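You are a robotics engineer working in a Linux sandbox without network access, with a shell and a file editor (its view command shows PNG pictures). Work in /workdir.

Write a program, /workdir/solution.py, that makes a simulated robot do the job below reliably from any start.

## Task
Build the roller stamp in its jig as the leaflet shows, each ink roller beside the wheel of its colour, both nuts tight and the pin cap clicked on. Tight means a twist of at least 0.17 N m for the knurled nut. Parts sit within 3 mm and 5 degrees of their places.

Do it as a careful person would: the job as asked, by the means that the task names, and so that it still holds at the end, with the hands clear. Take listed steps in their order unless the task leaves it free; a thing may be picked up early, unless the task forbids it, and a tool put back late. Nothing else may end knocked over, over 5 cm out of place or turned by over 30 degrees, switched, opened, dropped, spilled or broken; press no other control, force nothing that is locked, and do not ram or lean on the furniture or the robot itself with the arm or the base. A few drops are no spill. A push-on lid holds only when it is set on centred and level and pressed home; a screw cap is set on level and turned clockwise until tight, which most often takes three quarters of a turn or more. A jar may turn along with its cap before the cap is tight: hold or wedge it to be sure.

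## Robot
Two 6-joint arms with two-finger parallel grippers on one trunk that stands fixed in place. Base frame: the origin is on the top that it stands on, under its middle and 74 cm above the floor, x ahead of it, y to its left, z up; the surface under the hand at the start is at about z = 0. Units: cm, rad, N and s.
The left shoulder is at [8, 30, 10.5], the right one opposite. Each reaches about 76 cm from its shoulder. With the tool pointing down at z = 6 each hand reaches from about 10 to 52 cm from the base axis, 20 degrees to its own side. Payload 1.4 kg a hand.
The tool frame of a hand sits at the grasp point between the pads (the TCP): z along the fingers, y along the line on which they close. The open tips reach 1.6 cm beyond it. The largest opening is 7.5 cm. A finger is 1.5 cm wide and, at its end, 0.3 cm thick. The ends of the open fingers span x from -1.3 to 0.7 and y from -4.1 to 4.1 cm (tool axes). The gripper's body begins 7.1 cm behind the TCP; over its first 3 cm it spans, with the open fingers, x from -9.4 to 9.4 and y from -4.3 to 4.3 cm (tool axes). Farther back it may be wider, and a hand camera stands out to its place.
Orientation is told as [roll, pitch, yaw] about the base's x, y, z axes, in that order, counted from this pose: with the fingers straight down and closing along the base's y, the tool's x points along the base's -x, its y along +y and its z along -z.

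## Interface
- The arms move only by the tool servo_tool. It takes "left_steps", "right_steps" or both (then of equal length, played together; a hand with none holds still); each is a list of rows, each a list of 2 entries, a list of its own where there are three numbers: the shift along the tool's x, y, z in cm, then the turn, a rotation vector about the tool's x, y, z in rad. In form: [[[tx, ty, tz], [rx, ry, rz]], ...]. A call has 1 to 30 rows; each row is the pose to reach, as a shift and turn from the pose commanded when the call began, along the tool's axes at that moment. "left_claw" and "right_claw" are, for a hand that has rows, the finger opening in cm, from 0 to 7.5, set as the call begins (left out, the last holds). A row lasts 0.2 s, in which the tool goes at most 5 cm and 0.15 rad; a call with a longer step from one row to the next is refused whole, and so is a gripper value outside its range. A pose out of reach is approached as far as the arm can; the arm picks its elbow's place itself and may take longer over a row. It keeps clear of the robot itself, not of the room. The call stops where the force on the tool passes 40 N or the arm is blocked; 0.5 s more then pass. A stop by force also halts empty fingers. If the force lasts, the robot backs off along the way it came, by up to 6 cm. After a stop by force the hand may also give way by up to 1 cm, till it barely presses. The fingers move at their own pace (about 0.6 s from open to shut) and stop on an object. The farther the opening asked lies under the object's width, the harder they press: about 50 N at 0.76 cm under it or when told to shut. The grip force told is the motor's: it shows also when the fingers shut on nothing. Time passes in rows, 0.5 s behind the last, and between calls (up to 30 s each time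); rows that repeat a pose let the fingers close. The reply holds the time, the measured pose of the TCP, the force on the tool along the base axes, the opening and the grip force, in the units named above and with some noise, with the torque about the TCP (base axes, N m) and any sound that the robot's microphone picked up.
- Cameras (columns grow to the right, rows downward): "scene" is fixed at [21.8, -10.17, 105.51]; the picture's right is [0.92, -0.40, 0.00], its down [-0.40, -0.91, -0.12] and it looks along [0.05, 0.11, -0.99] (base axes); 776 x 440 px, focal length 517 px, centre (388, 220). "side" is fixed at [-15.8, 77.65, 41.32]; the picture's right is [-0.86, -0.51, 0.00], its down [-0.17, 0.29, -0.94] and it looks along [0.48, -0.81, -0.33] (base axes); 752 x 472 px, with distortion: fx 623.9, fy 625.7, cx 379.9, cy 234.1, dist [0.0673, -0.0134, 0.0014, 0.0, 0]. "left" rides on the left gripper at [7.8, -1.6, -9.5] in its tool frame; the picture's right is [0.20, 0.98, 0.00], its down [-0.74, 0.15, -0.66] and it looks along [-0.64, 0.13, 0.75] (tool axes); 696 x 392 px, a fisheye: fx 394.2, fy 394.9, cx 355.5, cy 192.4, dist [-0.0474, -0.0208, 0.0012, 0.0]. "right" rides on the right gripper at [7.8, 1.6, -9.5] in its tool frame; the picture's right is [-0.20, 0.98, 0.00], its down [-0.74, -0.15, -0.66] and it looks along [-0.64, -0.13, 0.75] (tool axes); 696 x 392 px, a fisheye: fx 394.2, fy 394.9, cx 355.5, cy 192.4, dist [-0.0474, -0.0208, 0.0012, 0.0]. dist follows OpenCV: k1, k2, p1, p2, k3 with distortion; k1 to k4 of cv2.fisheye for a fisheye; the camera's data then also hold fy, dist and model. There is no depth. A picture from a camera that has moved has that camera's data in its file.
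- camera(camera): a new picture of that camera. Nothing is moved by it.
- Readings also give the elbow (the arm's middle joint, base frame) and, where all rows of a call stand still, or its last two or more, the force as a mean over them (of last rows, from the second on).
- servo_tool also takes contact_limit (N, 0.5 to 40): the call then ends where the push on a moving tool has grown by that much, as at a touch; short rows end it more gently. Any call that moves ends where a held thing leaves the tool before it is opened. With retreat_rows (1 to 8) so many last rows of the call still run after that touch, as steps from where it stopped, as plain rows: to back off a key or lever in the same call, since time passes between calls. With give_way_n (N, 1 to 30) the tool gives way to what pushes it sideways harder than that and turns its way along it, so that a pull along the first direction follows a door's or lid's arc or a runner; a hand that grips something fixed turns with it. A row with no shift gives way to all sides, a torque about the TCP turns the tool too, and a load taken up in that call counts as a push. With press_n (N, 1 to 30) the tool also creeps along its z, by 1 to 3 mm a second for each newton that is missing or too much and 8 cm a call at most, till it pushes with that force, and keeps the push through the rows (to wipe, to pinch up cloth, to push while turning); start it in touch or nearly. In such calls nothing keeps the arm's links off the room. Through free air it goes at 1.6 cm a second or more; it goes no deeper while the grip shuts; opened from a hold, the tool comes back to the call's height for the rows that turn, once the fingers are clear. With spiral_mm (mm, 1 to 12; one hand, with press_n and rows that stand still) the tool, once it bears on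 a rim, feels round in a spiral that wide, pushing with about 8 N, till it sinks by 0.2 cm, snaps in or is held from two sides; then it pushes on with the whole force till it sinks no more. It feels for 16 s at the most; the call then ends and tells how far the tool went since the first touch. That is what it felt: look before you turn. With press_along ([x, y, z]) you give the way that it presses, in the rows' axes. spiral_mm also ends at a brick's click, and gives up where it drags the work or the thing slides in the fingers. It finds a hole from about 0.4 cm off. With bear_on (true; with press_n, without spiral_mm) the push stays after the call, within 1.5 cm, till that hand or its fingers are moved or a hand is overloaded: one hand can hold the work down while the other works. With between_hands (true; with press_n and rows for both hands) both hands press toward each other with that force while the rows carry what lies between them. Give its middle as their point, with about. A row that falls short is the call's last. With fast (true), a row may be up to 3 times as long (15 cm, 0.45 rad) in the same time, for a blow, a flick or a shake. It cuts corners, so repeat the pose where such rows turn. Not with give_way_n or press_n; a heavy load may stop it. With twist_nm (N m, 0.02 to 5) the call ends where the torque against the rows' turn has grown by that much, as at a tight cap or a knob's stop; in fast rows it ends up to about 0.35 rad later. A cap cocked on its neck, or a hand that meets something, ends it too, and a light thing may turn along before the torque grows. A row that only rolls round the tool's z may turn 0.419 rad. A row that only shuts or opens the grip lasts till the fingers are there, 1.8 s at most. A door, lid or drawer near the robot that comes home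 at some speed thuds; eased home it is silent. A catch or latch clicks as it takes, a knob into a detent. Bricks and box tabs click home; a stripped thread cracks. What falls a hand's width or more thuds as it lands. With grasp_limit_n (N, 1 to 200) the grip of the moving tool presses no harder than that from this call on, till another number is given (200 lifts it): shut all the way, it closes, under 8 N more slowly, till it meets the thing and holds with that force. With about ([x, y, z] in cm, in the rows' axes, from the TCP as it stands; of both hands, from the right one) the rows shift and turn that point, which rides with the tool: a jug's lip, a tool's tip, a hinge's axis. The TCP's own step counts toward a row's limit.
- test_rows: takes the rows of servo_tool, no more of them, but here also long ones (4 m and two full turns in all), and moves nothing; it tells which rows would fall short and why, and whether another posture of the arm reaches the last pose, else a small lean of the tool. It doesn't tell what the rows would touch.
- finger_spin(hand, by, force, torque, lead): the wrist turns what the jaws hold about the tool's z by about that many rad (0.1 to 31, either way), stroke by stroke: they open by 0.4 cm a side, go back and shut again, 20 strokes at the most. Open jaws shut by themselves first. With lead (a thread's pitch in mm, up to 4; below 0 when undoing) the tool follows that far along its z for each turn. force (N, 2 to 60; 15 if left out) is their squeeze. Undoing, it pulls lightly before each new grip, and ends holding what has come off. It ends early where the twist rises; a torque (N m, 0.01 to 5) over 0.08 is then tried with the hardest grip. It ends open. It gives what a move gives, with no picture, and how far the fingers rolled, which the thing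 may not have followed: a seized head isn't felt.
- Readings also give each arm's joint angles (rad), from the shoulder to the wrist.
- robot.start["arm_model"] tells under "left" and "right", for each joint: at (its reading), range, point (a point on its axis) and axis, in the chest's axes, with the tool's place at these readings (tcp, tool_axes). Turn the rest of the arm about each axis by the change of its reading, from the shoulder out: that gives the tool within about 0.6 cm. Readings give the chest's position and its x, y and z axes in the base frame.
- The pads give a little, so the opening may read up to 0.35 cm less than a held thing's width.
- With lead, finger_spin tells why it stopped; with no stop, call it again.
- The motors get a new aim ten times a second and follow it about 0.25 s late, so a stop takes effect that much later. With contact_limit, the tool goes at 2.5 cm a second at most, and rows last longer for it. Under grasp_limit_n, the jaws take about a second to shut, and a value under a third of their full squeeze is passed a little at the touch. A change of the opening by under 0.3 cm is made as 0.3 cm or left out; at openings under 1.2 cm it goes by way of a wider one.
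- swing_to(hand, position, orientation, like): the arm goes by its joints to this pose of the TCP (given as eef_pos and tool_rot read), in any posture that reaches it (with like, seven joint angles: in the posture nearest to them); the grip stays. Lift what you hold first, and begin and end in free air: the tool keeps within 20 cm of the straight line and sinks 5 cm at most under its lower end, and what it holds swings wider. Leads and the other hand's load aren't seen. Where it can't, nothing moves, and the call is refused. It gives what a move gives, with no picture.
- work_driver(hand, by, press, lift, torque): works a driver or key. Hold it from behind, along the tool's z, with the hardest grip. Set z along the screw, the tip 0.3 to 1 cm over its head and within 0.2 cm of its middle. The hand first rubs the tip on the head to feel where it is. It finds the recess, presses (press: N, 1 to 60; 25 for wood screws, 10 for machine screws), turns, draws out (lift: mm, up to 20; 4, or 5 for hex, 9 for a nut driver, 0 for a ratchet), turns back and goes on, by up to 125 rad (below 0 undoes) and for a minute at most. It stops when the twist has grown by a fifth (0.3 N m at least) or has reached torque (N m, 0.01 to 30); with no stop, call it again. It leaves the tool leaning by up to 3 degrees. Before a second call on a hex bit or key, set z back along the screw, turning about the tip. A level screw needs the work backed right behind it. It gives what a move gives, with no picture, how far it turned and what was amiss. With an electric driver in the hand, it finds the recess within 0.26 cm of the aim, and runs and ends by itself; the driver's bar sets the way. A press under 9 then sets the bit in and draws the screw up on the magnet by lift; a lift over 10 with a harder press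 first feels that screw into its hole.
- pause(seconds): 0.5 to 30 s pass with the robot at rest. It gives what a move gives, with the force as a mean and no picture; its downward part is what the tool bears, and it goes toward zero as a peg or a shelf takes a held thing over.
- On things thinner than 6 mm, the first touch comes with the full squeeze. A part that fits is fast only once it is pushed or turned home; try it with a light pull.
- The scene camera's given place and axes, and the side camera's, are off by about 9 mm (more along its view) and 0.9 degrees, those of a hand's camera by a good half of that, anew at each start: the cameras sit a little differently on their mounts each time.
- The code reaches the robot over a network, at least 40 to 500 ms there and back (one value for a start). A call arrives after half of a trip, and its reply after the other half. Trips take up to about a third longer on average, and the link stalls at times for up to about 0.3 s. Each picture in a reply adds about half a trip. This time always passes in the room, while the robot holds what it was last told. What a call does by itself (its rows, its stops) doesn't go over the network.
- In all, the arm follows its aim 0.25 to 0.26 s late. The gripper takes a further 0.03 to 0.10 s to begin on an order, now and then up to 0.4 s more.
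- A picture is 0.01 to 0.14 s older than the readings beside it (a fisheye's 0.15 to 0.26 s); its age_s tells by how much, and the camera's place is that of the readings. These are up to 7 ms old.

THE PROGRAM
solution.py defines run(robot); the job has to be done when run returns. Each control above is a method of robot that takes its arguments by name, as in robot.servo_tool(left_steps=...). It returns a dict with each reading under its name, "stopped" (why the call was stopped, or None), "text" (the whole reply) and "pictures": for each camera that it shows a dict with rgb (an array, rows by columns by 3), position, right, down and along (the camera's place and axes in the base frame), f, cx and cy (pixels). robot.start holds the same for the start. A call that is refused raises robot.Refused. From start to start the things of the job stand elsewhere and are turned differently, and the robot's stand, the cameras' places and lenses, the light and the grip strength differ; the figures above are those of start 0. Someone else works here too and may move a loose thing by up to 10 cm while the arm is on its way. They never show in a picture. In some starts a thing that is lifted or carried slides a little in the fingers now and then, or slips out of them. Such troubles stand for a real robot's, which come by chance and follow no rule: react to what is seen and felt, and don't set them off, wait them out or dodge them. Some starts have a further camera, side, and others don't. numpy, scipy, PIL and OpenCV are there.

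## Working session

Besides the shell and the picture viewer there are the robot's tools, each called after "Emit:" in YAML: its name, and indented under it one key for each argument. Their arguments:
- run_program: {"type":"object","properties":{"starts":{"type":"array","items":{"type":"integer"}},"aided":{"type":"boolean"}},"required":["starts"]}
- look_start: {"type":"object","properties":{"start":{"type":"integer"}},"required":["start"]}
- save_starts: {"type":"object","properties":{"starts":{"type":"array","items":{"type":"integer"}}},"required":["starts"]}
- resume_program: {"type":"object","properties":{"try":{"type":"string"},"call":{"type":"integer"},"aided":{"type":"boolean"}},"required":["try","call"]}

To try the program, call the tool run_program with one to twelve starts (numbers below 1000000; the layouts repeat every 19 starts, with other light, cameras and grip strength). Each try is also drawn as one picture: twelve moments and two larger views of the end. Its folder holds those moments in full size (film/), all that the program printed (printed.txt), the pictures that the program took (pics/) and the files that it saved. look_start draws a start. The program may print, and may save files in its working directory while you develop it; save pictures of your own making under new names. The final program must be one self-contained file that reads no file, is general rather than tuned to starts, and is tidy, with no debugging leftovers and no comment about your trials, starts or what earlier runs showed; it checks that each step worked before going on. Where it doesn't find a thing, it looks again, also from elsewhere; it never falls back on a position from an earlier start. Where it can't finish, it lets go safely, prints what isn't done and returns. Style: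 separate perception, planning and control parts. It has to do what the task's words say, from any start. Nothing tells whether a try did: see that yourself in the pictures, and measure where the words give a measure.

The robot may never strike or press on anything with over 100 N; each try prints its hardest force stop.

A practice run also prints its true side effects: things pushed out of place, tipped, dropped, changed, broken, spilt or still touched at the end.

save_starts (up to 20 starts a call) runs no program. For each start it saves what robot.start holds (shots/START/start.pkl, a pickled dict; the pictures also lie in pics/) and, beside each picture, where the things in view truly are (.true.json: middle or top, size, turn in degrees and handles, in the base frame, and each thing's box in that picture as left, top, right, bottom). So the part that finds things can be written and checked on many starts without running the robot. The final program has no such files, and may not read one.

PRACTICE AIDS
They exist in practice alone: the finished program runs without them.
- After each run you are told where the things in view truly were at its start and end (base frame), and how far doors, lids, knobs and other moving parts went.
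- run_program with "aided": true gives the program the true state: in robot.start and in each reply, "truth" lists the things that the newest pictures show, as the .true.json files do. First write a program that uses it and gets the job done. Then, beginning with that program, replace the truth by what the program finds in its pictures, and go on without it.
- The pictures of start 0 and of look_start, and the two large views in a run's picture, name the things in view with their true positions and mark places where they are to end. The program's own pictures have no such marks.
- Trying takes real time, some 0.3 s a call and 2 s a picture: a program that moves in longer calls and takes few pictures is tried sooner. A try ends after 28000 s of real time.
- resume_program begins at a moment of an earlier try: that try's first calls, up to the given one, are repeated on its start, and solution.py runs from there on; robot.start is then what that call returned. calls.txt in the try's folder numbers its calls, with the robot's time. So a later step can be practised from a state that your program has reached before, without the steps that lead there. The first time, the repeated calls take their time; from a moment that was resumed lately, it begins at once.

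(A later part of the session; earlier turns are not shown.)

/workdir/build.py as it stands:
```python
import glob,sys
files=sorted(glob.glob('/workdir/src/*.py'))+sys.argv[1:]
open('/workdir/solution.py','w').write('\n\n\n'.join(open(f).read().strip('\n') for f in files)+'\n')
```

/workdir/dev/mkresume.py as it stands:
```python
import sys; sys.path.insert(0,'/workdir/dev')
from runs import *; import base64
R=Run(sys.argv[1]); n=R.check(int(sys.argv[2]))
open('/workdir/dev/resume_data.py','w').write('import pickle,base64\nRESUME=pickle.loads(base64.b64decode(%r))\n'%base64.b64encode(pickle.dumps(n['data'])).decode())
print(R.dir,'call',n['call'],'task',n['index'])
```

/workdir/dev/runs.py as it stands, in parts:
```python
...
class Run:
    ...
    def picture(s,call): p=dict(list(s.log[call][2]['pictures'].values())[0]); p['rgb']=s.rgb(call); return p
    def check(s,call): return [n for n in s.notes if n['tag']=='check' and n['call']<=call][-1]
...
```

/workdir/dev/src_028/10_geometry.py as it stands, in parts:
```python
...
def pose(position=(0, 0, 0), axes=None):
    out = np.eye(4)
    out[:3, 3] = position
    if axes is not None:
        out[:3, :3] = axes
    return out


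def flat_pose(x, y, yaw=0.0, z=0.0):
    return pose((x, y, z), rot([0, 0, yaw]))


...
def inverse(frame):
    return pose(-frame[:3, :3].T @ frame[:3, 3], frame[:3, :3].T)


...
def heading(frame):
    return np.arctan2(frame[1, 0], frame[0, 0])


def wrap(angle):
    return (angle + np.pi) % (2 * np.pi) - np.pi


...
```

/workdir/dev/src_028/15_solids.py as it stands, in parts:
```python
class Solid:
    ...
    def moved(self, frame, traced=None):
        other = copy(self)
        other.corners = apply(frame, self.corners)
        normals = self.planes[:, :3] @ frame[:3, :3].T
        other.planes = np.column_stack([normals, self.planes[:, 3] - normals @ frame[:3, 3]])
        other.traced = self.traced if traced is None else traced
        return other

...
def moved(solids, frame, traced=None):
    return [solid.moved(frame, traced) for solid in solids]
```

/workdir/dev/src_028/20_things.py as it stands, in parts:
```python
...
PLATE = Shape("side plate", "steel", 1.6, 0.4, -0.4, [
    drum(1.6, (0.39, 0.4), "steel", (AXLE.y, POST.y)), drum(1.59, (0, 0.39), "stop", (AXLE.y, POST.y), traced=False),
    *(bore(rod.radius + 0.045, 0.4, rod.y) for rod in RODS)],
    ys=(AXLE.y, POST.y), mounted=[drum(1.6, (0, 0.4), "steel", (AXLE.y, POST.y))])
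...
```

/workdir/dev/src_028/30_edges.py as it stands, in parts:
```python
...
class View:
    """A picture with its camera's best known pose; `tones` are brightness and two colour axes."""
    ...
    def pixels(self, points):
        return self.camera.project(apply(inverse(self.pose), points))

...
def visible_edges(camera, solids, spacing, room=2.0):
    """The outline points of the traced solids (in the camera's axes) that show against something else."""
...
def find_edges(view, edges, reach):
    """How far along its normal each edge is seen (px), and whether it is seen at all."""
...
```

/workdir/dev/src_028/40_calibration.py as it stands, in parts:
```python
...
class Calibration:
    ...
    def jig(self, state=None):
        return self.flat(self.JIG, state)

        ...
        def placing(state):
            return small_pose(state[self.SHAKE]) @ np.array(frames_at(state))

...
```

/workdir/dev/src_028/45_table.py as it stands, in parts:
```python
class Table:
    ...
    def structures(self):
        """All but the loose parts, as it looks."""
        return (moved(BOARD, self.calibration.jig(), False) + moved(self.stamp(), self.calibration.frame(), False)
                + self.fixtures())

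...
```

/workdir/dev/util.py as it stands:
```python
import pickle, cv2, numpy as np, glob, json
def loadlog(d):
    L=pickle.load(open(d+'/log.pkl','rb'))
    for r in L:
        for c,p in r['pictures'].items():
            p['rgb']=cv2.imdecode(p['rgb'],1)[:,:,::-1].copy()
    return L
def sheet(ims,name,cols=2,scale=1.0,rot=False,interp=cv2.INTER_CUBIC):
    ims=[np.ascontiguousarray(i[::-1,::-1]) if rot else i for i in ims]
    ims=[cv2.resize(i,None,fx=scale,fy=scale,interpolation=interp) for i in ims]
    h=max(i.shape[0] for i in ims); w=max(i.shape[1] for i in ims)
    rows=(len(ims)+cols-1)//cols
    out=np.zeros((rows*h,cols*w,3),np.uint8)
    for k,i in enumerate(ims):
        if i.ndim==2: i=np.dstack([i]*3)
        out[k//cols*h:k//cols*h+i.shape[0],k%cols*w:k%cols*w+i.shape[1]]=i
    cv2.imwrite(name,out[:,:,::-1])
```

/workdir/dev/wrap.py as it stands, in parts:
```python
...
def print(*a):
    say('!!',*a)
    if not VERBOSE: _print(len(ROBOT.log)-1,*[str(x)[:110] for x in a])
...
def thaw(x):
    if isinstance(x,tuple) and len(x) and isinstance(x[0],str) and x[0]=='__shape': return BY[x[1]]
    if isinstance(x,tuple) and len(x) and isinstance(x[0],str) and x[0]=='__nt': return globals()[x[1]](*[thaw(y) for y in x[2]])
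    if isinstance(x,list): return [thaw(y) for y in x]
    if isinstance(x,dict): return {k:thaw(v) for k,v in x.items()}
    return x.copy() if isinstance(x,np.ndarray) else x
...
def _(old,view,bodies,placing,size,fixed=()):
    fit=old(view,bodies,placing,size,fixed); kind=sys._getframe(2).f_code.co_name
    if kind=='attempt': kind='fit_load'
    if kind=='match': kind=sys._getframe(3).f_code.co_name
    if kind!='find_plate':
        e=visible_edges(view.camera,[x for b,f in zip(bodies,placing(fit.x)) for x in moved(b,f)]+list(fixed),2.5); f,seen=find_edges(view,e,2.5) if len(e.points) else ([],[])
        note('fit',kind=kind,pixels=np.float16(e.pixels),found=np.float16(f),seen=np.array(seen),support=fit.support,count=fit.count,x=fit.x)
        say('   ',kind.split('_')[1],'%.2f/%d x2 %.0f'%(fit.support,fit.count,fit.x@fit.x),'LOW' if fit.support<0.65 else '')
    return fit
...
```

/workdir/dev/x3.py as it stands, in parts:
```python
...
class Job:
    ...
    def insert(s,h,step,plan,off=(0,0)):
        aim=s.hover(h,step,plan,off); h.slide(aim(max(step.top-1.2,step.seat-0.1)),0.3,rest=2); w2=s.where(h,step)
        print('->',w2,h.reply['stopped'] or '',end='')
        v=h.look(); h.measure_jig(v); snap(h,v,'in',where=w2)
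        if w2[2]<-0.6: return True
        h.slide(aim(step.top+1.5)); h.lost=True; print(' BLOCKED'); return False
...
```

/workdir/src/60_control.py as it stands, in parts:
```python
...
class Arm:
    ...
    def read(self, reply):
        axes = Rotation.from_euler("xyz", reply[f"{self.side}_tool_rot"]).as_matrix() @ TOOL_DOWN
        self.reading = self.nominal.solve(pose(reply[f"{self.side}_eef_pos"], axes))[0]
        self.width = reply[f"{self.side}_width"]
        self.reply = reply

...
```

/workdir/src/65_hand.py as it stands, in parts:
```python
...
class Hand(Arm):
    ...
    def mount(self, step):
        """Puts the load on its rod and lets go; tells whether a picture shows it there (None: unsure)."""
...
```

View /workdir/runs/029_start11/film.png

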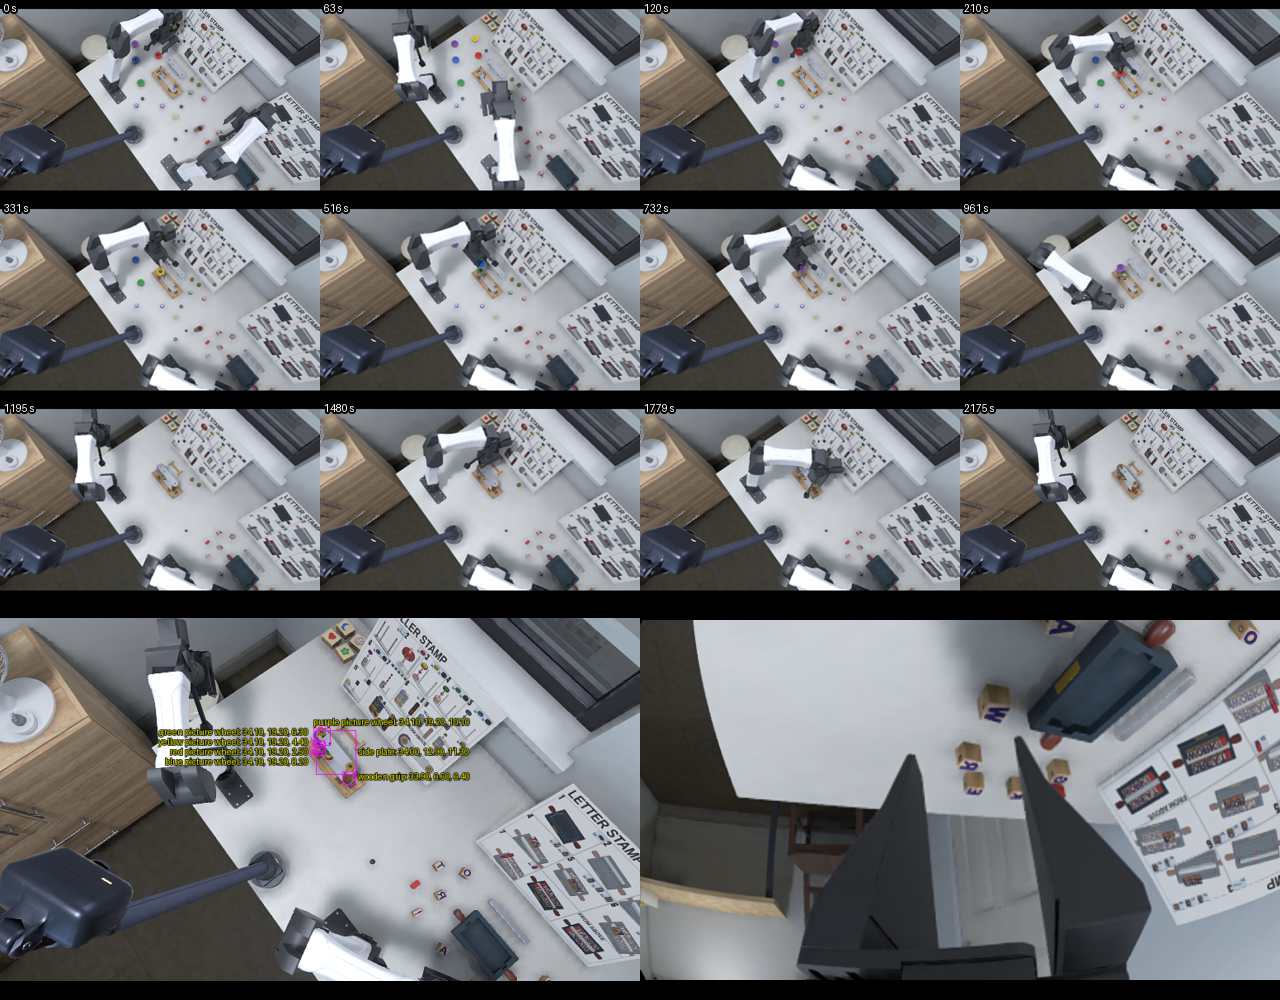

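```bash
cd /workdir; grep "== 20" runs/028_start1/lines.txt | head -2; c=$(grep "== 20" runs/028_start1/lines.txt | head -1 | awk '{print $1}'); python dev/mkresume.py 028_start1/ $c; python build.py dev/resume_data.py dev/wrap.py; grep -v "slide\|held shift" runs/028_start13/lines.txt | sed -n '/== 16/,$p' | head -40 | cut -c1-200
```

```text
 677  1537 == 20 tightening the nut
 756  1770 == 20 tightening the nut
 530  1002 == 16 mounting the side plate
 536  1013     near nut(44.0,5.1)93 nut(43.7,14.9)87 pin cap(40.7,22.4)62
 539  1018     near nut(43.9,14.4)71 side pla(43.3,27.5)67
 542  1023     near nut(44.6,4.6)97 nut(44.2,14.2)94 side pla(43.4,27.6)63 nut(42.8,-24.1)61 nut(38.2,-18.0)57
 545  1028     near nut(44.0,4.9)94 nut(43.7,15.0)82 pin cap(28.2,23.6)64
 548  1033     near pin cap(7.8,2.9)93 nut(44.4,4.9)92 pin cap(28.8,19.2)71 pin cap(28.8,25.2)63
 551  1038     near nut(44.1,14.2)96 nut(44.7,4.6)89 nut(24.4,-47.3)74 nut(24.3,-35.2)68
 556  1050     near nut(44.2,5.2)77 nut(36.3,-62.2)56 pin cap(53.6,-32.8)52
 559  1055     near nut(29.7,-62.3)48 nut(36.6,-62.1)48
 562  1060     near nut(44.3,4.9)97 nut(43.9,14.5)96
 565  1065     near nut(44.0,4.5)96 nut(43.6,14.1)95 nut(36.7,-62.5)58 nut(37.4,-17.9)54 nut(31.9,-24.0)48
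 568  1069     near pin cap(7.7,2.8)93 nut(43.9,14.2)92 nut(44.4,4.6)92 nut(37.6,-17.8)57 nut(32.4,-23.8)50
 571  1074     near nut(44.1,14.3)96 nut(44.6,4.7)93 pin cap(54.1,-26.7)60
 571  1074 !! mounting the side plate: no side plate can be taken to its rod
 573  1082 == 16 mounting the side plate
 577  1087     near nut(44.0,5.0)93 nut(43.5,14.9)86
 580  1092     near side pla(43.3,27.6)68 nut(43.9,14.4)68 pin cap(57.8,55.4)54
 583  1097     near nut(44.4,4.6)97 nut(44.0,14.2)94 side pla(43.3,27.5)65 nut(38.0,-18.1)56
 586  1102     near nut(43.9,5.0)93 nut(40.4,24.1)82 pin cap(28.2,23.0)65 pin cap(28.3,25.4)64
 589  1107     near pin cap(7.8,3.0)92 nut(44.4,5.0)91 pin cap(28.9,19.2)72 pin cap(28.8,17.9)67 pin cap(28.7,22.7)65
 592  1112     near nut(44.2,14.2)96 nut(44.6,4.6)90 nut(25.2,-24.4)67 nut(24.3,-35.3)66
 597  1124     near nut(44.3,5.2)79 nut(36.2,-62.1)56 nut(29.4,-62.4)53 pin cap(53.6,-32.8)50
 600  1129     near nut(36.7,-62.1)49 nut(29.7,-62.3)49
 603  1134     near nut(44.3,4.9)97 nut(44.0,14.5)96 pin cap(37.1,-47.3)47
 606  1138     near nut(44.3,4.8)94 nut(43.9,14.4)94 nut(36.8,-62.5)57 nut(32.0,-23.9)48
 609  1143     near pin cap(7.7,2.8)93 nut(44.0,14.3)93 nut(44.5,4.7)90 nut(37.7,-17.9)57 nut(32.4,-23.9)49
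 612  1148     near nut(44.1,14.3)96 nut(44.5,4.7)93 pin cap(54.3,-26.7)62
 612  1148 !! mounting the side plate: no side plate can be taken to its rod
 614  1156 == 16 mounting the side plate
 618  1161     near nut(44.1,5.0)94 nut(43.7,14.9)85
 621  1166     near nut(43.9,14.4)68 side pla(43.3,27.6)66 nut(44.6,5.0)65
 624  1171     near nut(44.6,4.5)97 nut(44.2,14.2)94 side pla(43.4,27.5)68 nut(38.2,-18.4)57
 627  1176     near nut(43.8,5.1)95 nut(43.6,15.1)80 pin cap(28.1,23.4)65
 630  1180     near pin cap(7.8,3.0)91 nut(44.3,5.0)91 pin cap(28.8,18.8)70 pin cap(28.7,24.7)64 pin cap(28.6,22.9)64
 633  1186     near nut(43.9,14.2)95 nut(44.4,4.7)91 nut(24.2,-35.0)67 nut(24.2,-46.9)67 nut(25.0,-24.2)66
 638  1198     near nut(44.2,5.2)78 pin cap(53.5,-32.8)55 nut(36.2,-62.1)55 nut(29.4,-62.3)53
 641  1203     near nut(29.7,-62.5)49 nut(36.6,-62.2)48
 644  1207     near nut(44.3,4.8)97 nut(43.9,14.4)96
 647  1212     near nut(44.2,4.7)95 nut(43.8,14.3)95 nut(36.8,-62.4)57 nut(32.0,-23.9)48
 650  1217     near pin cap(7.7,2.7)93 nut(44.1,14.4)92 nut(44.5,4.8)89 nut(37.7,-17.8)58 nut(32.5,-23.9)50Traceback (most recent call last):
  File "/workdir/dev/mkresume.py", line 3, in <module>
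    R=Run(sys.argv[1]); n=R.check(int(sys.argv[2]))
  File "/workdir/dev/runs.py", line 4, in __init__
    s.dir=sorted(glob.glob(f'/workdir/runs/{name}*'),key=len)[0]; s.log,s.notes=pickle.load(open(s.dir+'/log.pkl','rb'))
                                                                                            ~~~~^^^^^^^^^^^^^^^^^^^^^^^
FileNotFoundError: [Errno 2] No such file or directory: '/workdir/runs/028_start1/film/log.pkl'
```

```bash
cd /workdir; python dev/mkresume.py 028_start1 677; python build.py dev/resume_data.py dev/wrap.py; cat dev/show.py dev/zoom.py; python dev/show.py 028_start13:532,539,542,545
```

```text
/workdir/runs/028_start1 call 677 task 20
"""show.py RUN:call,call,... [RUN:...] [-h half]"""
import sys; sys.path.insert(0,'/workdir/dev')
from runs import *; from util import sheet
A=sys.argv[1:]; h=None
if '-h' in A: h=int(A[-1]); A=A[:-2]
ims=[]
for a in A:
    name,calls=a.split(':'); R=Run(name); cs=[]
    for c in calls.split(','):
        cs+=[k for k in R.files if int(c.split('-')[0])<=k<=int(c.split('-')[-1])]
    ims+=[R.drawn(c) if h is None else R.drawn(c,180/h,(350,160,h)) for c in cs]
sheet(ims,'/tmp/a.png',2 if h is None else 4)
import sys; sys.path.insert(0,'/workdir/dev')
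from runs import *; from util import sheet
ims=[]
for a in sys.argv[1:]:
    n,c,x,y,h=a.split(':'); R=Run(n); h=int(h); x=int(x); y=max(int(y),h)
    ims.append(R.drawn(int(c),230/h,(x,y,h))[:460,:460])
ims=[np.pad(i,((0,460-i.shape[0]),(0,460-i.shape[1]),(0,0))) for i in ims]
sheet(ims,'/tmp/a.png',3)
```

Emit:
resume_program:
  try: "runs/028_start1"
  call: 677

```text
start 1: the program ran to its end; ended at 2041 s after 255 calls; force stops 0; side effects: none; picture: runs/030_start1/film.png
truly, at the start (base frame, cm): red picture wheel middle [21.0, 5.0, 0.6], turned -35.0 degrees; red ink roller middle [21.0, -9.3, 1.0], turned -1.0 degrees; yellow picture wheel middle [46.0, 21.5, 0.6], turned -91.0 degrees; spacer ring middle [20.1, -1.1, 0.4], turned 168.0 degrees; yellow ink roller middle [37.2, -28.1, 1.0], turned 36.0 degrees; green picture wheel middle [19.8, 15.4, 0.6], turned 150.0 degrees; spacer ring middle [38.4, 16.5, 0.4], turned -13.0 degrees; green ink roller middle [38.6, -15.9, 1.0], turned 176.0 degrees; blue picture wheel middle [36.6, 23.5, 0.6], turned 98.0 degrees; spacer ring middle [14.6, -5.9, 0.4], turned 44.0 degrees; blue ink roller middle [36.2, -20.5, 1.0], turned -90.0 degrees; purple picture wheel middle [18.6, 26.5, 0.6], turned 81.0 degrees; spacer ring middle [40.2, -9.5, 0.4], turned 44.0 degrees; purple ink roller middle [32.6, -11.7, 1.0], turned -71.0 degrees; wooden grip middle [28.1, -0.5, 4.8], turned -127.0 degrees; side plate middle [44.0, 7.0, 1.3], turned -90.0 degrees
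truly, at the end (base frame, cm): red picture wheel middle [34.1, 9.4, 2.5], turned 5.0 degrees; red ink roller middle [34.0, 5.7, 2.6], turned -20.0 degrees; yellow picture wheel middle [34.1, 9.4, 4.4], turned 108.0 degrees; spacer ring middle [34.1, 9.3, 3.5], turned 18.0 degrees; yellow ink roller middle [34.0, 5.7, 4.5], turned 179.0 degrees; green picture wheel middle [34.1, 9.3, 6.3], turned -80.0 degrees; spacer ring middle [34.1, 9.4, 7.2], turned -10.0 degrees; green ink roller middle [34.0, 5.7, 6.4], turned -155.0 degrees; blue picture wheel middle [34.1, 9.4, 8.2], turned -74.0 degrees; spacer ring middle [34.1, 9.4, 5.4], turned 28.0 degrees; blue ink roller middle [34.0, 5.6, 8.3], turned 28.0 degrees; purple picture wheel middle [34.1, 9.3, 10.1], turned 130.0 degrees; spacer ring middle [34.1, 9.3, 9.1], turned 70.0 degrees; purple ink roller middle [34.1, 5.7, 10.2], turned -111.0 degrees; wooden grip middle [33.9, -3.2, 6.4], turned -153.0 degrees; side plate middle [34.0, 3.1, 11.2], turned -91.0 degrees
255 The stamp is built.
```

```bash
cd /workdir; cat > dev/nudges.sh <<'E'
cat runs/$1/lines.txt | grep -v "slide\|held shift" | awk '{ if ($3=="nudge") printf "%s ", $4; else print "\n"$0 }' | grep -v '^$' | cut -c1-1800
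E
sh dev/nudges.sh 030_start1
```

```text
   0     0 == 20 tightening the nut
   4  1548     jig 0.73/562 x2 7 
   4  1548     height 0.53
0.00 0.03 0.01 -0.02 0.06 0.03 0.05 0.08 0.03 -0.00 0.05 0.05 0.01 0.01 -0.04 -0.03 0.00 -0.04 0.01 -0.01 0.02 -0.02 0.02 0.03 0.02 0.04 0.00 -0.00 -0.04 -0.03 0.01 -0.00 -0.02 0.05 0.07 0.09 0.08 0.07 0.01 0.00 0.08 0.01 0.09 0.03 0.02 -0.00 0.04 0.06 0.06 0.09 0.04 0.05 0.05 0.12 0.03 0.07 0.02 -0.00 0.05 0.06 0.00 0.03 0.05 0.01 0.03 0.02 -0.01 -0.02 0.01 0.02 0.01 0.06 0.00 0.03 0.03 0.02 0.02 0.07 0.01 -0.01 0.06 0.04 -0.03 -0.03 0.05 0.02 0.00 0.04 0.06 -0.00 0.06 0.02 -0.02 -0.07 0.01 0.03 -0.03 0.05 0.01 -0.01 0.05 0.02 0.05 0.02 0.03 0.06 0.04 -0.03 -0.01 -0.00 -0.00 0.00 0.02 0.04 0.01 0.05 0.04 -0.00 -0.01 -0.00 0.02 -0.00 0.00 -0.00 -0.01 -0.03 0.02 -0.01 0.03 0.04 0.04 0.02 0.07 0.06 -0.04 -0.01 0.04 0.05 0.10 0.17 0.29 
 207  1945     jig 0.73/731 x2 4 
 207  1945     height 0.00
 207  1945 == 21 mounting the pin cap
 210  1953 NEW pin cap [ 24.24 -20.66] 0.95
 210  1953 take pin cap right tilt 0.32 yaw -0.35 [ 24.24 -20.66] score 0.95 cost 2.33
 213  1962     near pin cap(24.0,-20.7)89
 213  1962     part 1.00/52 x2 0 
 216  1966     part 1.00/58 x2 0 
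 222  1975     load 1.00/34 x2 0 
 225  1984     load 1.00/30 x2 0 
 225  1984     jig 0.65/499 x2 1 LOW
 231  1993     hover [0.01 0.01 0.36] beside (0, 0, 0) release 0.00
 235  1998     jig 0.68/556 x2 3 
 235  1998     height 0.14
 236  2000     presence 0.31
 236  2000 == 22 clicking on the pin cap
 241  2015     jig 0.62/868 x2 3 LOW
 241  2015     height 0.15
 250  2030 heard snap
 255  2041 !! The stamp is built.
```

View /tmp/a.png

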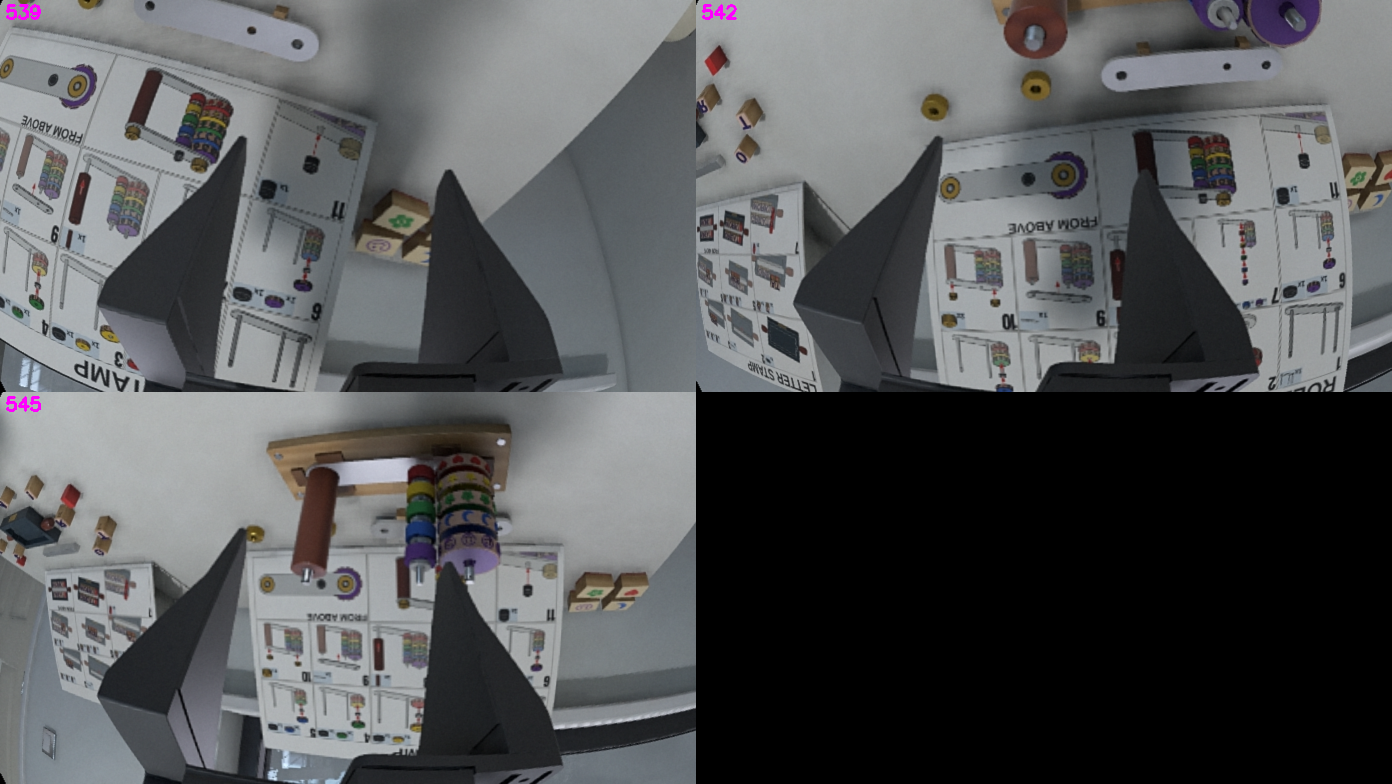

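```bash
cd /workdir; cat > dev/state.py <<'E'
"""state(RUN, call): the present code with the job's state at the last check before a call"""
import sys; sys.path.insert(0,'/workdir/dev')
from runs import *
def state(name,call):
    R=Run(name); c=R.check(call); G={'RESUME':c['data'],'VERBOSE':True}
    for f in sorted(glob.glob('/workdir/src/*.py'))+['/workdir/dev/wrap.py']: exec(compile(open(f).read(),f,'exec'),G)
    class Fake:
        class Refused(Exception): pass
        start=c['data']['start']
    G['ROBOT']=G['Logged'](Fake()); job=G['Job'](G['ROBOT'])
    return R,G,job
E
cat > /tmp/t.py <<'E'
import sys; sys.path.insert(0,'/workdir/dev')
from state import *
R,G,job=state('028_start13',530); globals().update({k:v for k,v in G.items() if k not in('print',)})
T=job.table
print([(p.shape.name,p.pose[:3,3].round(1),round(p.score,2)) for p in T.loose], T.bars, T.leaflet, T.calibration.jig())
for n in R.notes:
    if n['tag']=='survey' and n['call']<560:
        for p in thaw(n['seen']):
            if p.shape is PLATE: print(n['call'],R.log[n['call']][1],p.pose[:3,3],round(heading(p.pose),3),round(p.score,2))
E
python /tmp/t.py; python dev/show.py 028_start13:533,536,548,551
```

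```text
[('pin cap', array([7.8, 2.8, 0. ]), 0.94), ('nut', array([44.8,  4.6,  0. ]), 0.93), ('nut', array([44.5, 14.1,  0. ]), 0.86), ('pin cap', array([42.3, 24.9,  0. ]), 0.84), ('pin cap', array([21.2,  4.9,  0. ]), 0.65), ('pin cap', array([ 9.9, 69.7,  0. ]), 0.63), ('nut', array([ 36.8, -62.4,   0. ]), 0.4), ('side plate', array([43.8, 27.4,  1.2]), 0.36)] [[ 1.   -0.01  0.   43.76]
 [ 0.01  1.    0.   27.37]
 [ 0.    0.    1.    0.  ]
 [ 0.    0.    0.    1.  ]] [[ 1.   -0.    0.   48.26]
 [ 0.    1.    0.   21.72]
 [ 0.    0.    1.    0.  ]
 [ 0.    0.    0.    1.  ]] [[ 1.   -0.01  0.   33.41]
 [ 0.01  1.    0.   23.43]
 [ 0.    0.    1.    0.  ]
 [ 0.    0.    0.    1.  ]]
5 {'camera': 'scene'} [46.05 26.54  1.2 ] -0.006 0.63
33 {'hand': 'right', 'position': [13.697053038514929, -44.01551853089303, 18.142442410865428], 'orientation': [-0.04999811631541384, -0.41740538127360916, -1.0053906731336464], 'like': [-1.0188652507083997, -0.606399131542628, 0.0, 2.023539094018403, 1.3064647454595195, 1.615328327549683, -0.012329865211899972]} [43.76 27.37  1.2 ] 0.009 0.63
34 {'camera': 'scene'} [43.76 27.37  1.2 ] 0.008 0.62
62 {'camera': 'scene'} [43.78 27.42  1.2 ] 0.014 0.64
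68 {'camera': 'left'} [43.5  27.68  1.2 ] 0.01 0.65
135 {'camera': 'scene'} [43.78 27.4   1.2 ] 0.013 0.62
176 {'camera': 'scene'} [43.77 27.4   1.2 ] 0.013 0.64
202 {'camera': 'scene'} [43.76 27.37  1.2 ] 0.008 0.61
233 {'camera': 'scene'} [43.77 27.4   1.2 ] 0.013 0.65
288 {'camera': 'scene'} [43.76 27.39  1.2 ] 0.009 0.62
294 {'camera': 'left'} [43.34 27.62  1.2 ] 0.011 0.68
297 {'camera': 'left'} [43.29 27.5   1.2 ] 0.022 0.67
383 {'camera': 'scene'} [43.76 27.39  1.2 ] 0.009 0.62
418 {'camera': 'scene'} [43.76 27.39  1.2 ] 0.009 0.62
479 {'camera': 'scene'} [43.76 27.39  1.2 ] 0.009 0.62
539 {'camera': 'left'} [43.26 27.55  1.2 ] 0.002 0.67
542 {'camera': 'left'} [43.38 27.55  1.2 ] 0.015 0.63
```

```bash
cd /workdir; cat > /tmp/t.py <<'E'
import sys; sys.path.insert(0,'/workdir/dev')
from state import *
from util import sheet
R,G,job=state('028_start13',530); globals().update({k:v for k,v in G.items() if k not in('print',)})
T=job.table
ims=[]
for n in R.notes:
    if n['tag']=='survey' and n['call'] in (479,539,542,533,532):
        c=n['call']
        while c not in R.files: c-=1
        v=View(R.picture(c)); v.pose=n['pose']
        pl=[p for p in thaw(n['seen']) if p.shape is PLATE]
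        P=pl[0].pose if pl else flat_pose(43.76,27.39,0.009,1.2)
        e=visible_edges(v.camera,moved(PLATE.solids,inverse(v.pose)@P)+moved(T.structures(),inverse(v.pose)),2.5); f,seen=find_edges(v,e,2.5)
        sc=6 if R.log[c][1]['camera']=='scene' else 3
        im=cv2.resize(R.rgb(c),None,fx=sc,fy=sc,interpolation=cv2.INTER_CUBIC)
        for p,a,se in zip(e.pixels,f,seen):
            u=np.round((p+0.5)*sc-0.5).astype(int); im[u[1]:u[1]+2,u[0]:u[0]+2]=(0,255,0) if se and abs(a)<0.9 else (255,160,0) if se else (255,0,0)
        x,y=(e.pixels.mean(0)*sc).astype(int); im=np.pad(im,((400,400),(400,400),(0,0)))[y+400-220:y+400+220,x+400-340:x+400+340]
        ims.append(im)
sheet(ims,'/tmp/a.png',2)
import glob
for d in sorted(glob.glob('/workdir/runs/028_*')):
    R=Run(d.split('/')[-1]); s=[];ns=0
    for n in R.notes:
        if n['tag']=='survey':
            pl=[p for p in thaw(n['seen']) if p.shape is PLATE]
            if pl: s.append(pl[0].score)
    print(d[-11:],len(s),np.round(np.percentile(s,[0,25,50,75,100]),2))
E
python /tmp/t.py
```

```text
/028_start0 19 [0.73 0.97 0.97 1.   1.  ]
/028_start1 20 [1. 1. 1. 1. 1.]
028_start10 39 [0.64 0.67 1.   1.   1.  ]
028_start11 20 [0.86 0.86 0.86 0.86 0.93]
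028_start12 23 [0.62 1.   1.   1.   1.  ]
028_start13 40 [0.61 0.62 0.64 0.67 0.68]
/028_start2 19 [0.75 1.   1.   1.   1.  ]
/028_start4 21 [1. 1. 1. 1. 1.]
/028_start5 18 [1. 1. 1. 1. 1.]
/028_start6 21 [0.66 1.   1.   1.   1.  ]
/028_start7 18 [1. 1. 1. 1. 1.]
/028_start9 18 [1. 1. 1. 1. 1.]
```

View /tmp/a.png

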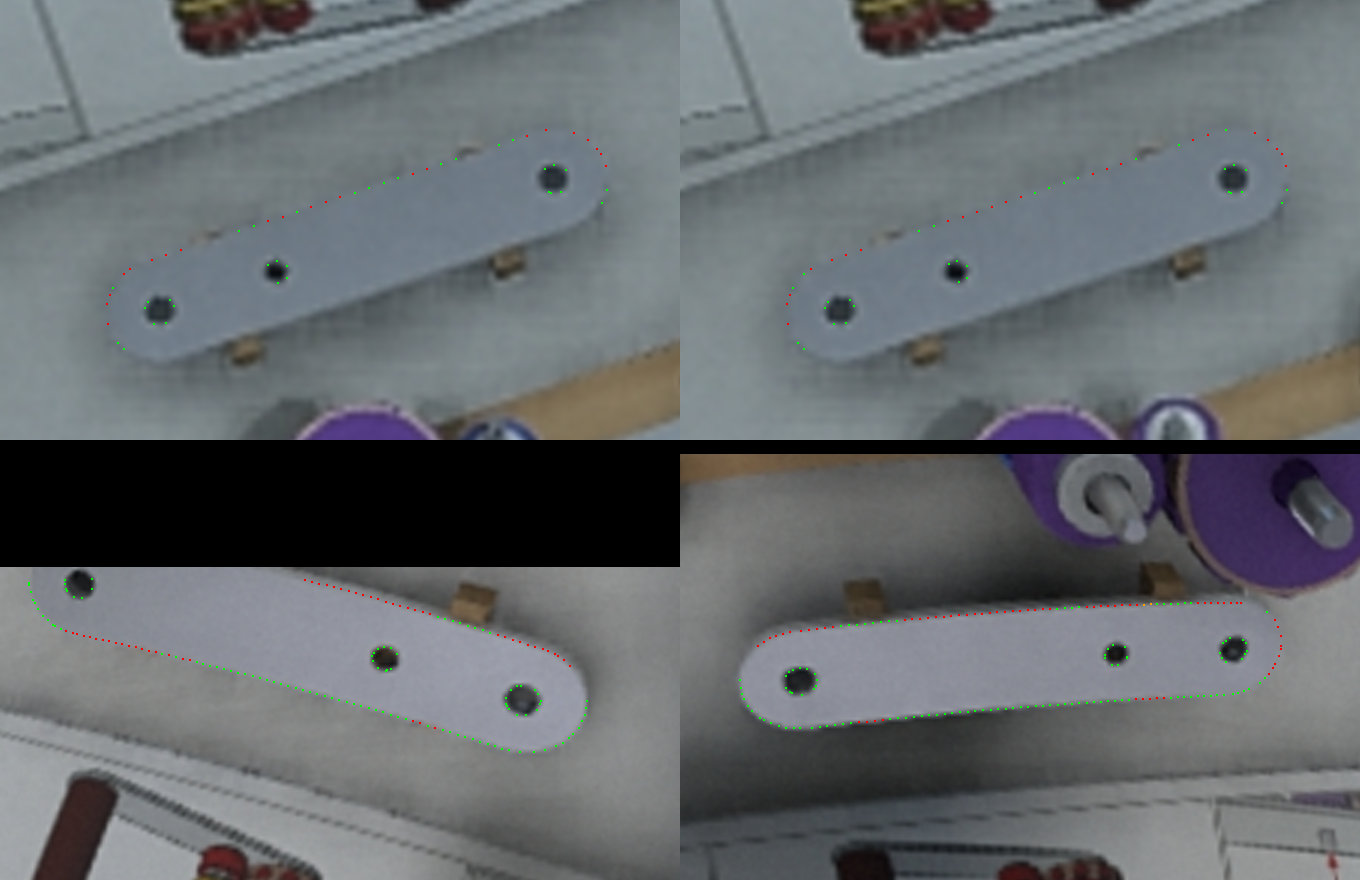

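```bash
cd /workdir; cat > /tmp/t.py <<'E'
import sys; sys.path.insert(0,'/workdir/dev')
from state import *
import glob
for name in sys.argv[1:]:
    R=Run(name); out=[]
    G=None; last=None
    for n in R.notes:
        if n['tag']!='survey' or n['call']<40: continue
        c=n['call']
        if c not in R.files: continue
        ch=R.check(c)
        if ch['index']>16: break
        if G is None: _,G,job=state(name,c); G['VERBOSE']=False
        for o,d in zip(G['parts_of'](job),ch['data']['state']): o.__dict__.update(G['thaw'](d))
        T=job.table
        v=G['View'](R.picture(c)); v.pose=n['pose']
        cam=R.log[c][1]['camera']
        if cam=='scene' and c%3: continue
        fits=[]
        old=G['fit_outline']
        def spy(view,bodies,placing,size,fixed=()):
            f=old(view,bodies,placing,size,fixed); fits.append((f.support,f.count,(view.pose@placing(f.x)[0])[:2,3])); return f
        G['fit_outline']=spy
        if cam=='scene': rob=[s for side in ('left','right') for s in T.parked[side]]
        else: rob=G['moved'](G['finger_solids'](R.log[c-1][2].get(cam+'_width',7)),v.pose@G['inverse'](T.calibration.mount(cam)),False)
        G['find_plate'](v,T.structures()+rob)
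        G['fit_outline']=old
        for s,k,p in fits:
            true=np.linalg.norm(p-T.bars[:2,3])<1.0
            out.append((true,round(s,2),k,c,cam[0]))
    print(name,'true',sorted(o[1] for o in out if o[0])[:6],'false',sorted([o[1:] for o in out if not o[0]])[-5:],flush=True)
E
(python /tmp/t.py 028_start13 028_start10 028_start0 028_start2 028_start4 028_start5 > /tmp/o1 2>&1 &  python /tmp/t.py 028_start12 028_start11 028_start1 028_start6 028_start7 028_start9 > /tmp/o2 2>&1; wait); cat /tmp/o1 /tmp/o2
```

```text
Traceback (most recent call last):
  File "/tmp/t.py", line 26, in <module>
    G['find_plate'](v,T.structures()+rob)
    ~~~~~~~~~~~~~~~^^^^^^^^^^^^^^^^^^^^^^
  File "/workdir/src/35_finding.py", line 194, in find_plate
    fit = fit_outline(view, [PLATE.solids], lambda x: [inverse(view.pose) @ at(x)], 3, moved(around, inverse(view.pose)))
  File "/tmp/t.py", line 22, in spy
    f=old(view,bodies,placing,size,fixed); fits.append((f.support,f.count,(view.pose@placing(f.x)[0])[:2,3])); return f
  File "/workdir/dev/wrap.py", line 43, in new
    def new(*a,**k): return f(old,*a,**k)
                            ~^^^^^^^^^^^^
  File "/workdir/dev/wrap.py", line 72, in _
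    say('   ',kind.split('_')[1],'%.2f/%d x2 %.0f'%(fit.support,fit.count,fit.x@fit.x),'LOW' if fit.support<0.65 else '')
              ~~~~~~~~~~~~~~~^^^
IndexError: list index out of range
Traceback (most recent call last):
  File "/tmp/t.py", line 26, in <module>
    G['find_plate'](v,T.structures()+rob)
    ~~~~~~~~~~~~~~~^^^^^^^^^^^^^^^^^^^^^^
  File "/workdir/src/35_finding.py", line 194, in find_plate
    fit = fit_outline(view, [PLATE.solids], lambda x: [inverse(view.pose) @ at(x)], 3, moved(around, inverse(view.pose)))
  File "/tmp/t.py", line 22, in spy
    f=old(view,bodies,placing,size,fixed); fits.append((f.support,f.count,(view.pose@placing(f.x)[0])[:2,3])); return f
  File "/workdir/dev/wrap.py", line 43, in new
    def new(*a,**k): return f(old,*a,**k)
                            ~^^^^^^^^^^^^
  File "/workdir/dev/wrap.py", line 72, in _
    say('   ',kind.split('_')[1],'%.2f/%d x2 %.0f'%(fit.support,fit.count,fit.x@fit.x),'LOW' if fit.support<0.65 else '')
              ~~~~~~~~~~~~~~~^^^
IndexError: list index out of range
```

```bash
cd /workdir; grep -v "slide\|held shift" runs/028_start10/lines.txt | awk '$1>=236' | cut -c1-150 | head -70
```

```text
 236   519     near nut(42.8,0.1)97 red roll(32.8,-22.2)96 nut(46.7,-4.9)95 purple r(31.7,-6.6)93 green ro(42.4,-4.8)92
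 236   519 take spacer left tilt -0.50 yaw 0.35 [7.6 0.8] score 0.75 cost 5.69
 239   532     near yellow r(25.8,-7.1)95 blue rol(20.9,-9.0)92 spacer(7.5,0.7)81 purple r(31.8,-6.9)70
 239   532     part 1.00/57 x2 0 
 242   535     part 1.00/65 x2 0 
 247   542     load 0.88/56 x2 2 
 250   549     load 1.00/45 x2 0 
 250   549     jig 0.91/412 x2 2 
 254   555     hover [-0.04 -0.05  0.36] beside (0, 0, 0) release 0.00
 259   562     jig 0.85/526 x2 2 
 260   565     presence 0.65
 260   565 == 7 mounting the blue wheel
 263   571 take blue wheel left tilt 0.00 yaw 1.92 [45.73 35.7 ] score 0.91 cost 0.61
 266   580     near blue whe(45.8,35.9)91 purple w(32.7,37.5)89 red roll(62.6,44.6)54
 266   580     part 0.95/148 x2 1 
 269   584     part 0.89/164 x2 0 
 273   590     load 0.84/181 x2 0 
 276   596     load 0.82/181 x2 0 
 276   596     jig 0.87/309 x2 1 
 280   601     hover [0.03 0.06 0.51] beside (0, 0, 0) release 0.00
 285   608     jig 0.82/507 x2 4 
 286   611     presence 0.60
 286   611 == 8 mounting the spacer
 292   623     near nut(42.5,0.6)90 nut(46.3,-4.4)88 green ro(41.9,-4.4)79 purple w(32.4,37.6)76 pin cap(49.3,8.5)67
 295   629     near red roll(63.4,43.4)59 nut(59.3,34.2)47
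 298   634     near nut(42.9,0.2)97 red roll(32.8,-22.1)95 nut(46.8,-4.8)95 purple r(31.8,-6.6)92 green ro(42.5,-4.8)91
 298   634 !! mounting the spacer: no spacer can be taken to its rod
 300   642 == 8 mounting the spacer
 304   648     near nut(42.4,0.6)90 nut(46.3,-4.4)89 green ro(41.8,-4.3)80 purple w(32.4,37.6)76 pin cap(49.1,3.3)65
 307   654     near red roll(63.4,43.4)59
 310   659     near nut(42.8,0.2)97 red roll(32.8,-22.2)95 nut(46.6,-4.8)95 purple r(31.7,-6.6)93 grip(39.6,-10.4)90
 310   659 take spacer left tilt 0.45 yaw 0.00 [42.05 11.93] score 0.83 cost 66.88
 313   680     near nut(42.8,0.1)91 green ro(42.4,-4.9)85 nut(46.7,-4.9)84 pin cap(42.4,9.0)72 pin cap(42.4,6.4)68
 313   680     part 0.00/29 x2 0 LOW
 313   680 !! mounting the spacer: the spacer is not where it was seen
 315   688 == 8 mounting the spacer
 319   694     near nut(42.4,0.6)91 nut(46.3,-4.4)88 green ro(41.9,-4.4)79 purple w(32.4,37.6)76 pin cap(49.3,2.8)68
 322   699     near red roll(63.5,43.3)59
 325   704     near nut(42.9,0.1)96 red roll(32.8,-22.3)96 nut(46.8,-4.9)95 purple r(31.7,-6.6)93 green ro(42.5,-4.9)91
 328   710     near purple r(31.5,-6.3)94 yellow r(25.6,-6.6)94 blue rol(20.8,-8.5)93 pin cap(26.9,-23.0)92 purple w(32.4,37.6)77
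 331   715     near purple r(31.5,-6.5)95 yellow r(25.6,-6.7)95 nut(42.6,0.2)94 nut(46.4,-4.6)88 blue rol(20.8,-8.7)86
 334   721     near red roll(32.8,-22.6)95 yellow r(25.8,-7.0)94 blue rol(20.9,-9.0)94 grip(40.1,-11.2)93 green ro(42.5,-5.0)93
 339   733     near nut(42.3,0.3)96 red roll(32.4,-22.3)93 purple r(31.1,-6.6)85 green ro(41.9,-4.7)84 pin cap(26.7,-23.7)72
 342   739     near nut(46.2,-4.9)78
 345   744     near nut(42.8,0.1)96 side pla(44.2,12.0)90 green ro(42.3,-4.9)89 grip(39.9,-11.0)78 pin cap(42.0,9.6)63
 348   750     near yellow r(25.3,-6.8)93 purple r(31.3,-6.5)92 red roll(32.4,-22.4)91 pin cap(26.8,-23.8)91 nut(42.0,0.4)89
 351   755     near nut(42.6,0.2)95 yellow r(25.5,-6.7)93 purple r(31.4,-6.5)93 grip(39.8,-10.8)92 blue rol(20.6,-8.7)91
 354   761     near nut(46.6,-4.9)92 nut(42.9,0.2)92 purple r(31.7,-6.6)89 spacer(40.8,17.7)81 green ro(42.4,-4.9)73
 356   770 take spacer left tilt 0.32 yaw 0.00 [40.83 17.68] score 0.81 cost 16.45
 359   776     near nut(42.6,1.7)81 pin cap(49.4,4.1)70 green ro(42.4,-4.8)67
 359   776     part 0.56/48 x2 0 LOW
 359   776 !! mounting the spacer: the spacer is not where it was seen
 361   782 == 8 mounting the spacer
 365   788     near nut(42.4,0.6)91 nut(46.2,-4.4)89 green ro(41.9,-4.4)79 purple w(32.4,37.6)77 pin cap(49.1,8.7)67
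 368   794     near red roll(63.6,43.4)59
 371   799     near nut(42.8,0.1)97 red roll(32.7,-22.2)96 nut(46.6,-4.9)95 purple r(31.6,-6.5)93 green ro(42.4,-4.9)92
 374   805     near pin cap(26.9,-23.3)95 purple r(31.4,-6.5)94 yellow r(25.6,-6.7)94 blue rol(20.7,-8.5)93 green ro(42.1,-4.8)81
 377   810     near nut(42.7,0.2)94 yellow r(25.7,-6.7)94 purple r(31.6,-6.6)92 nut(46.6,-4.6)85 green ro(42.1,-4.6)84
 380   816     near red roll(32.8,-22.5)95 yellow r(25.7,-7.0)93 grip(39.9,-11.0)93 blue rol(20.9,-8.8)93 nut(42.8,0.1)93
 385   828     near nut(42.3,0.2)96 red roll(32.3,-22.3)92 purple r(31.1,-6.6)87 green ro(41.8,-4.8)84 pin cap(26.7,-23.7)72
 388   834     near nut(46.1,-5.0)78 spacer(57.6,-55.7)70 pin cap(55.2,-61.5)50
 388   834 !! mounting the spacer: no spacer can be taken to its rod
 390   840 == 8 mounting the spacer
 394   846     near nut(42.5,0.5)90 nut(46.3,-4.4)88 green ro(41.9,-4.4)79 purple w(32.4,37.6)76 pin cap(49.3,3.0)68
 397   852     near red roll(63.4,43.4)59
 400   857     near nut(42.8,0.2)96 nut(46.6,-4.8)95 red roll(32.7,-22.1)95 purple r(31.6,-6.5)93 grip(40.0,-11.0)91
 403   863     near yellow r(25.7,-6.7)94 purple r(31.4,-6.4)94 blue rol(20.8,-8.6)94 pin cap(26.9,-23.2)93 green ro(42.2,-4.7)79
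 406   869     near nut(42.6,0.2)95 yellow r(25.6,-6.8)94 purple r(31.5,-6.5)94 nut(46.4,-4.6)88 blue rol(20.8,-8.7)86
 409   874     near red roll(32.8,-22.5)94 yellow r(25.7,-7.0)94 grip(39.9,-11.0)93 blue rol(20.8,-8.9)93 nut(42.8,0.1)93
 414   887     near nut(42.3,0.3)96 red roll(32.4,-22.3)92 purple r(31.1,-6.6)87 green ro(41.9,-4.7)84 pin cap(26.7,-23.8)72
```

```bash
cd /workdir; sed -i "s/kind=sys._getframe(2).f_code.co_name$/kind=sys._getframe(2).f_code.co_name\n    if kind=='spy': return fit/" dev/wrap.py; grep -n "spy" dev/wrap.py; (python /tmp/t.py 028_start13 028_start10 028_start0 028_start2 028_start4 028_start5 > /tmp/o1 2>&1 &  python /tmp/t.py 028_start12 028_start11 028_start1 028_start6 028_start7 028_start9 > /tmp/o2 2>&1; wait); cat /tmp/o1 /tmp/o2; python dev/show.py 028_start10:287-289,313,354,359
```

```text
67:    if kind=='spy': return fit
028_start13 true [0.32, 0.56, 0.58, 0.61, 0.62, 0.62] false [(0.28, 104, 770, 'r'), (0.28, 121, 603, 'r'), (0.28, 121, 890, 'r'), (0.31, 104, 729, 'r'), (0.35, 119, 896, 'r')]
028_start10 true [0.45, 0.5, 0.64, 0.64, 0.65, 0.65] false [(0.19, 42, 568, 'l'), (0.23, 48, 483, 's'), (0.24, 114, 515, 'r'), (0.27, 110, 348, 'r'), (0.39, 64, 483, 's')]
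028_start0 true [0.73, 0.97, 1.0, 1.0] false [(0.14, 267, 464, 'l'), (0.24, 41, 114, 's')]
028_start2 true [0.75, 1.0, 1.0, 1.0, 1.0, 1.0] false [(0.34, 47, 213, 's'), (0.35, 65, 165, 's'), (0.37, 65, 165, 's'), (0.39, 49, 189, 's'), (0.46, 68, 213, 's')]
028_start4 true [0.48, 0.54, 0.54, 1.0, 1.0, 1.0] false [(0.31, 61, 528, 's'), (0.35, 46, 252, 's'), (0.35, 46, 252, 's'), (0.35, 46, 534, 's'), (0.37, 46, 534, 's')]
028_start5 true [1.0, 1.0, 1.0] false [(0.21, 42, 375, 's'), (0.21, 43, 405, 's'), (0.22, 46, 405, 's'), (0.33, 48, 405, 's'), (0.45, 44, 375, 's')]
028_start12 true [0.62, 0.67, 1.0, 1.0, 1.0, 1.0] false [(0.25, 24, 276, 's'), (0.28, 25, 417, 's'), (0.29, 24, 417, 's'), (0.32, 25, 117, 's'), (0.36, 25, 276, 's')]
028_start11 true [0.86, 0.86, 0.86, 0.86, 0.86] false []
028_start1 true [0.56, 1.0, 1.0] false [(0.13, 95, 502, 'r'), (0.17, 155, 502, 'r')]
028_start6 true [0.66, 0.68, 1.0, 1.0, 1.0, 1.0] false [(0.35, 52, 477, 's'), (0.46, 39, 477, 's'), (0.47, 40, 477, 's'), (0.49, 39, 354, 's'), (0.51, 39, 288, 's')]
028_start7 true [1.0, 1.0, 1.0, 1.0, 1.0, 1.0] false [(0.25, 44, 234, 's'), (0.3, 43, 384, 's')]
028_start9 true [1.0, 1.0, 1.0, 1.0, 1.0, 1.0] false [(0.36, 47, 66, 's'), (0.37, 52, 66, 's'), (0.38, 48, 120, 's'), (0.42, 43, 147, 's'), (0.44, 62, 228, 's')]
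```

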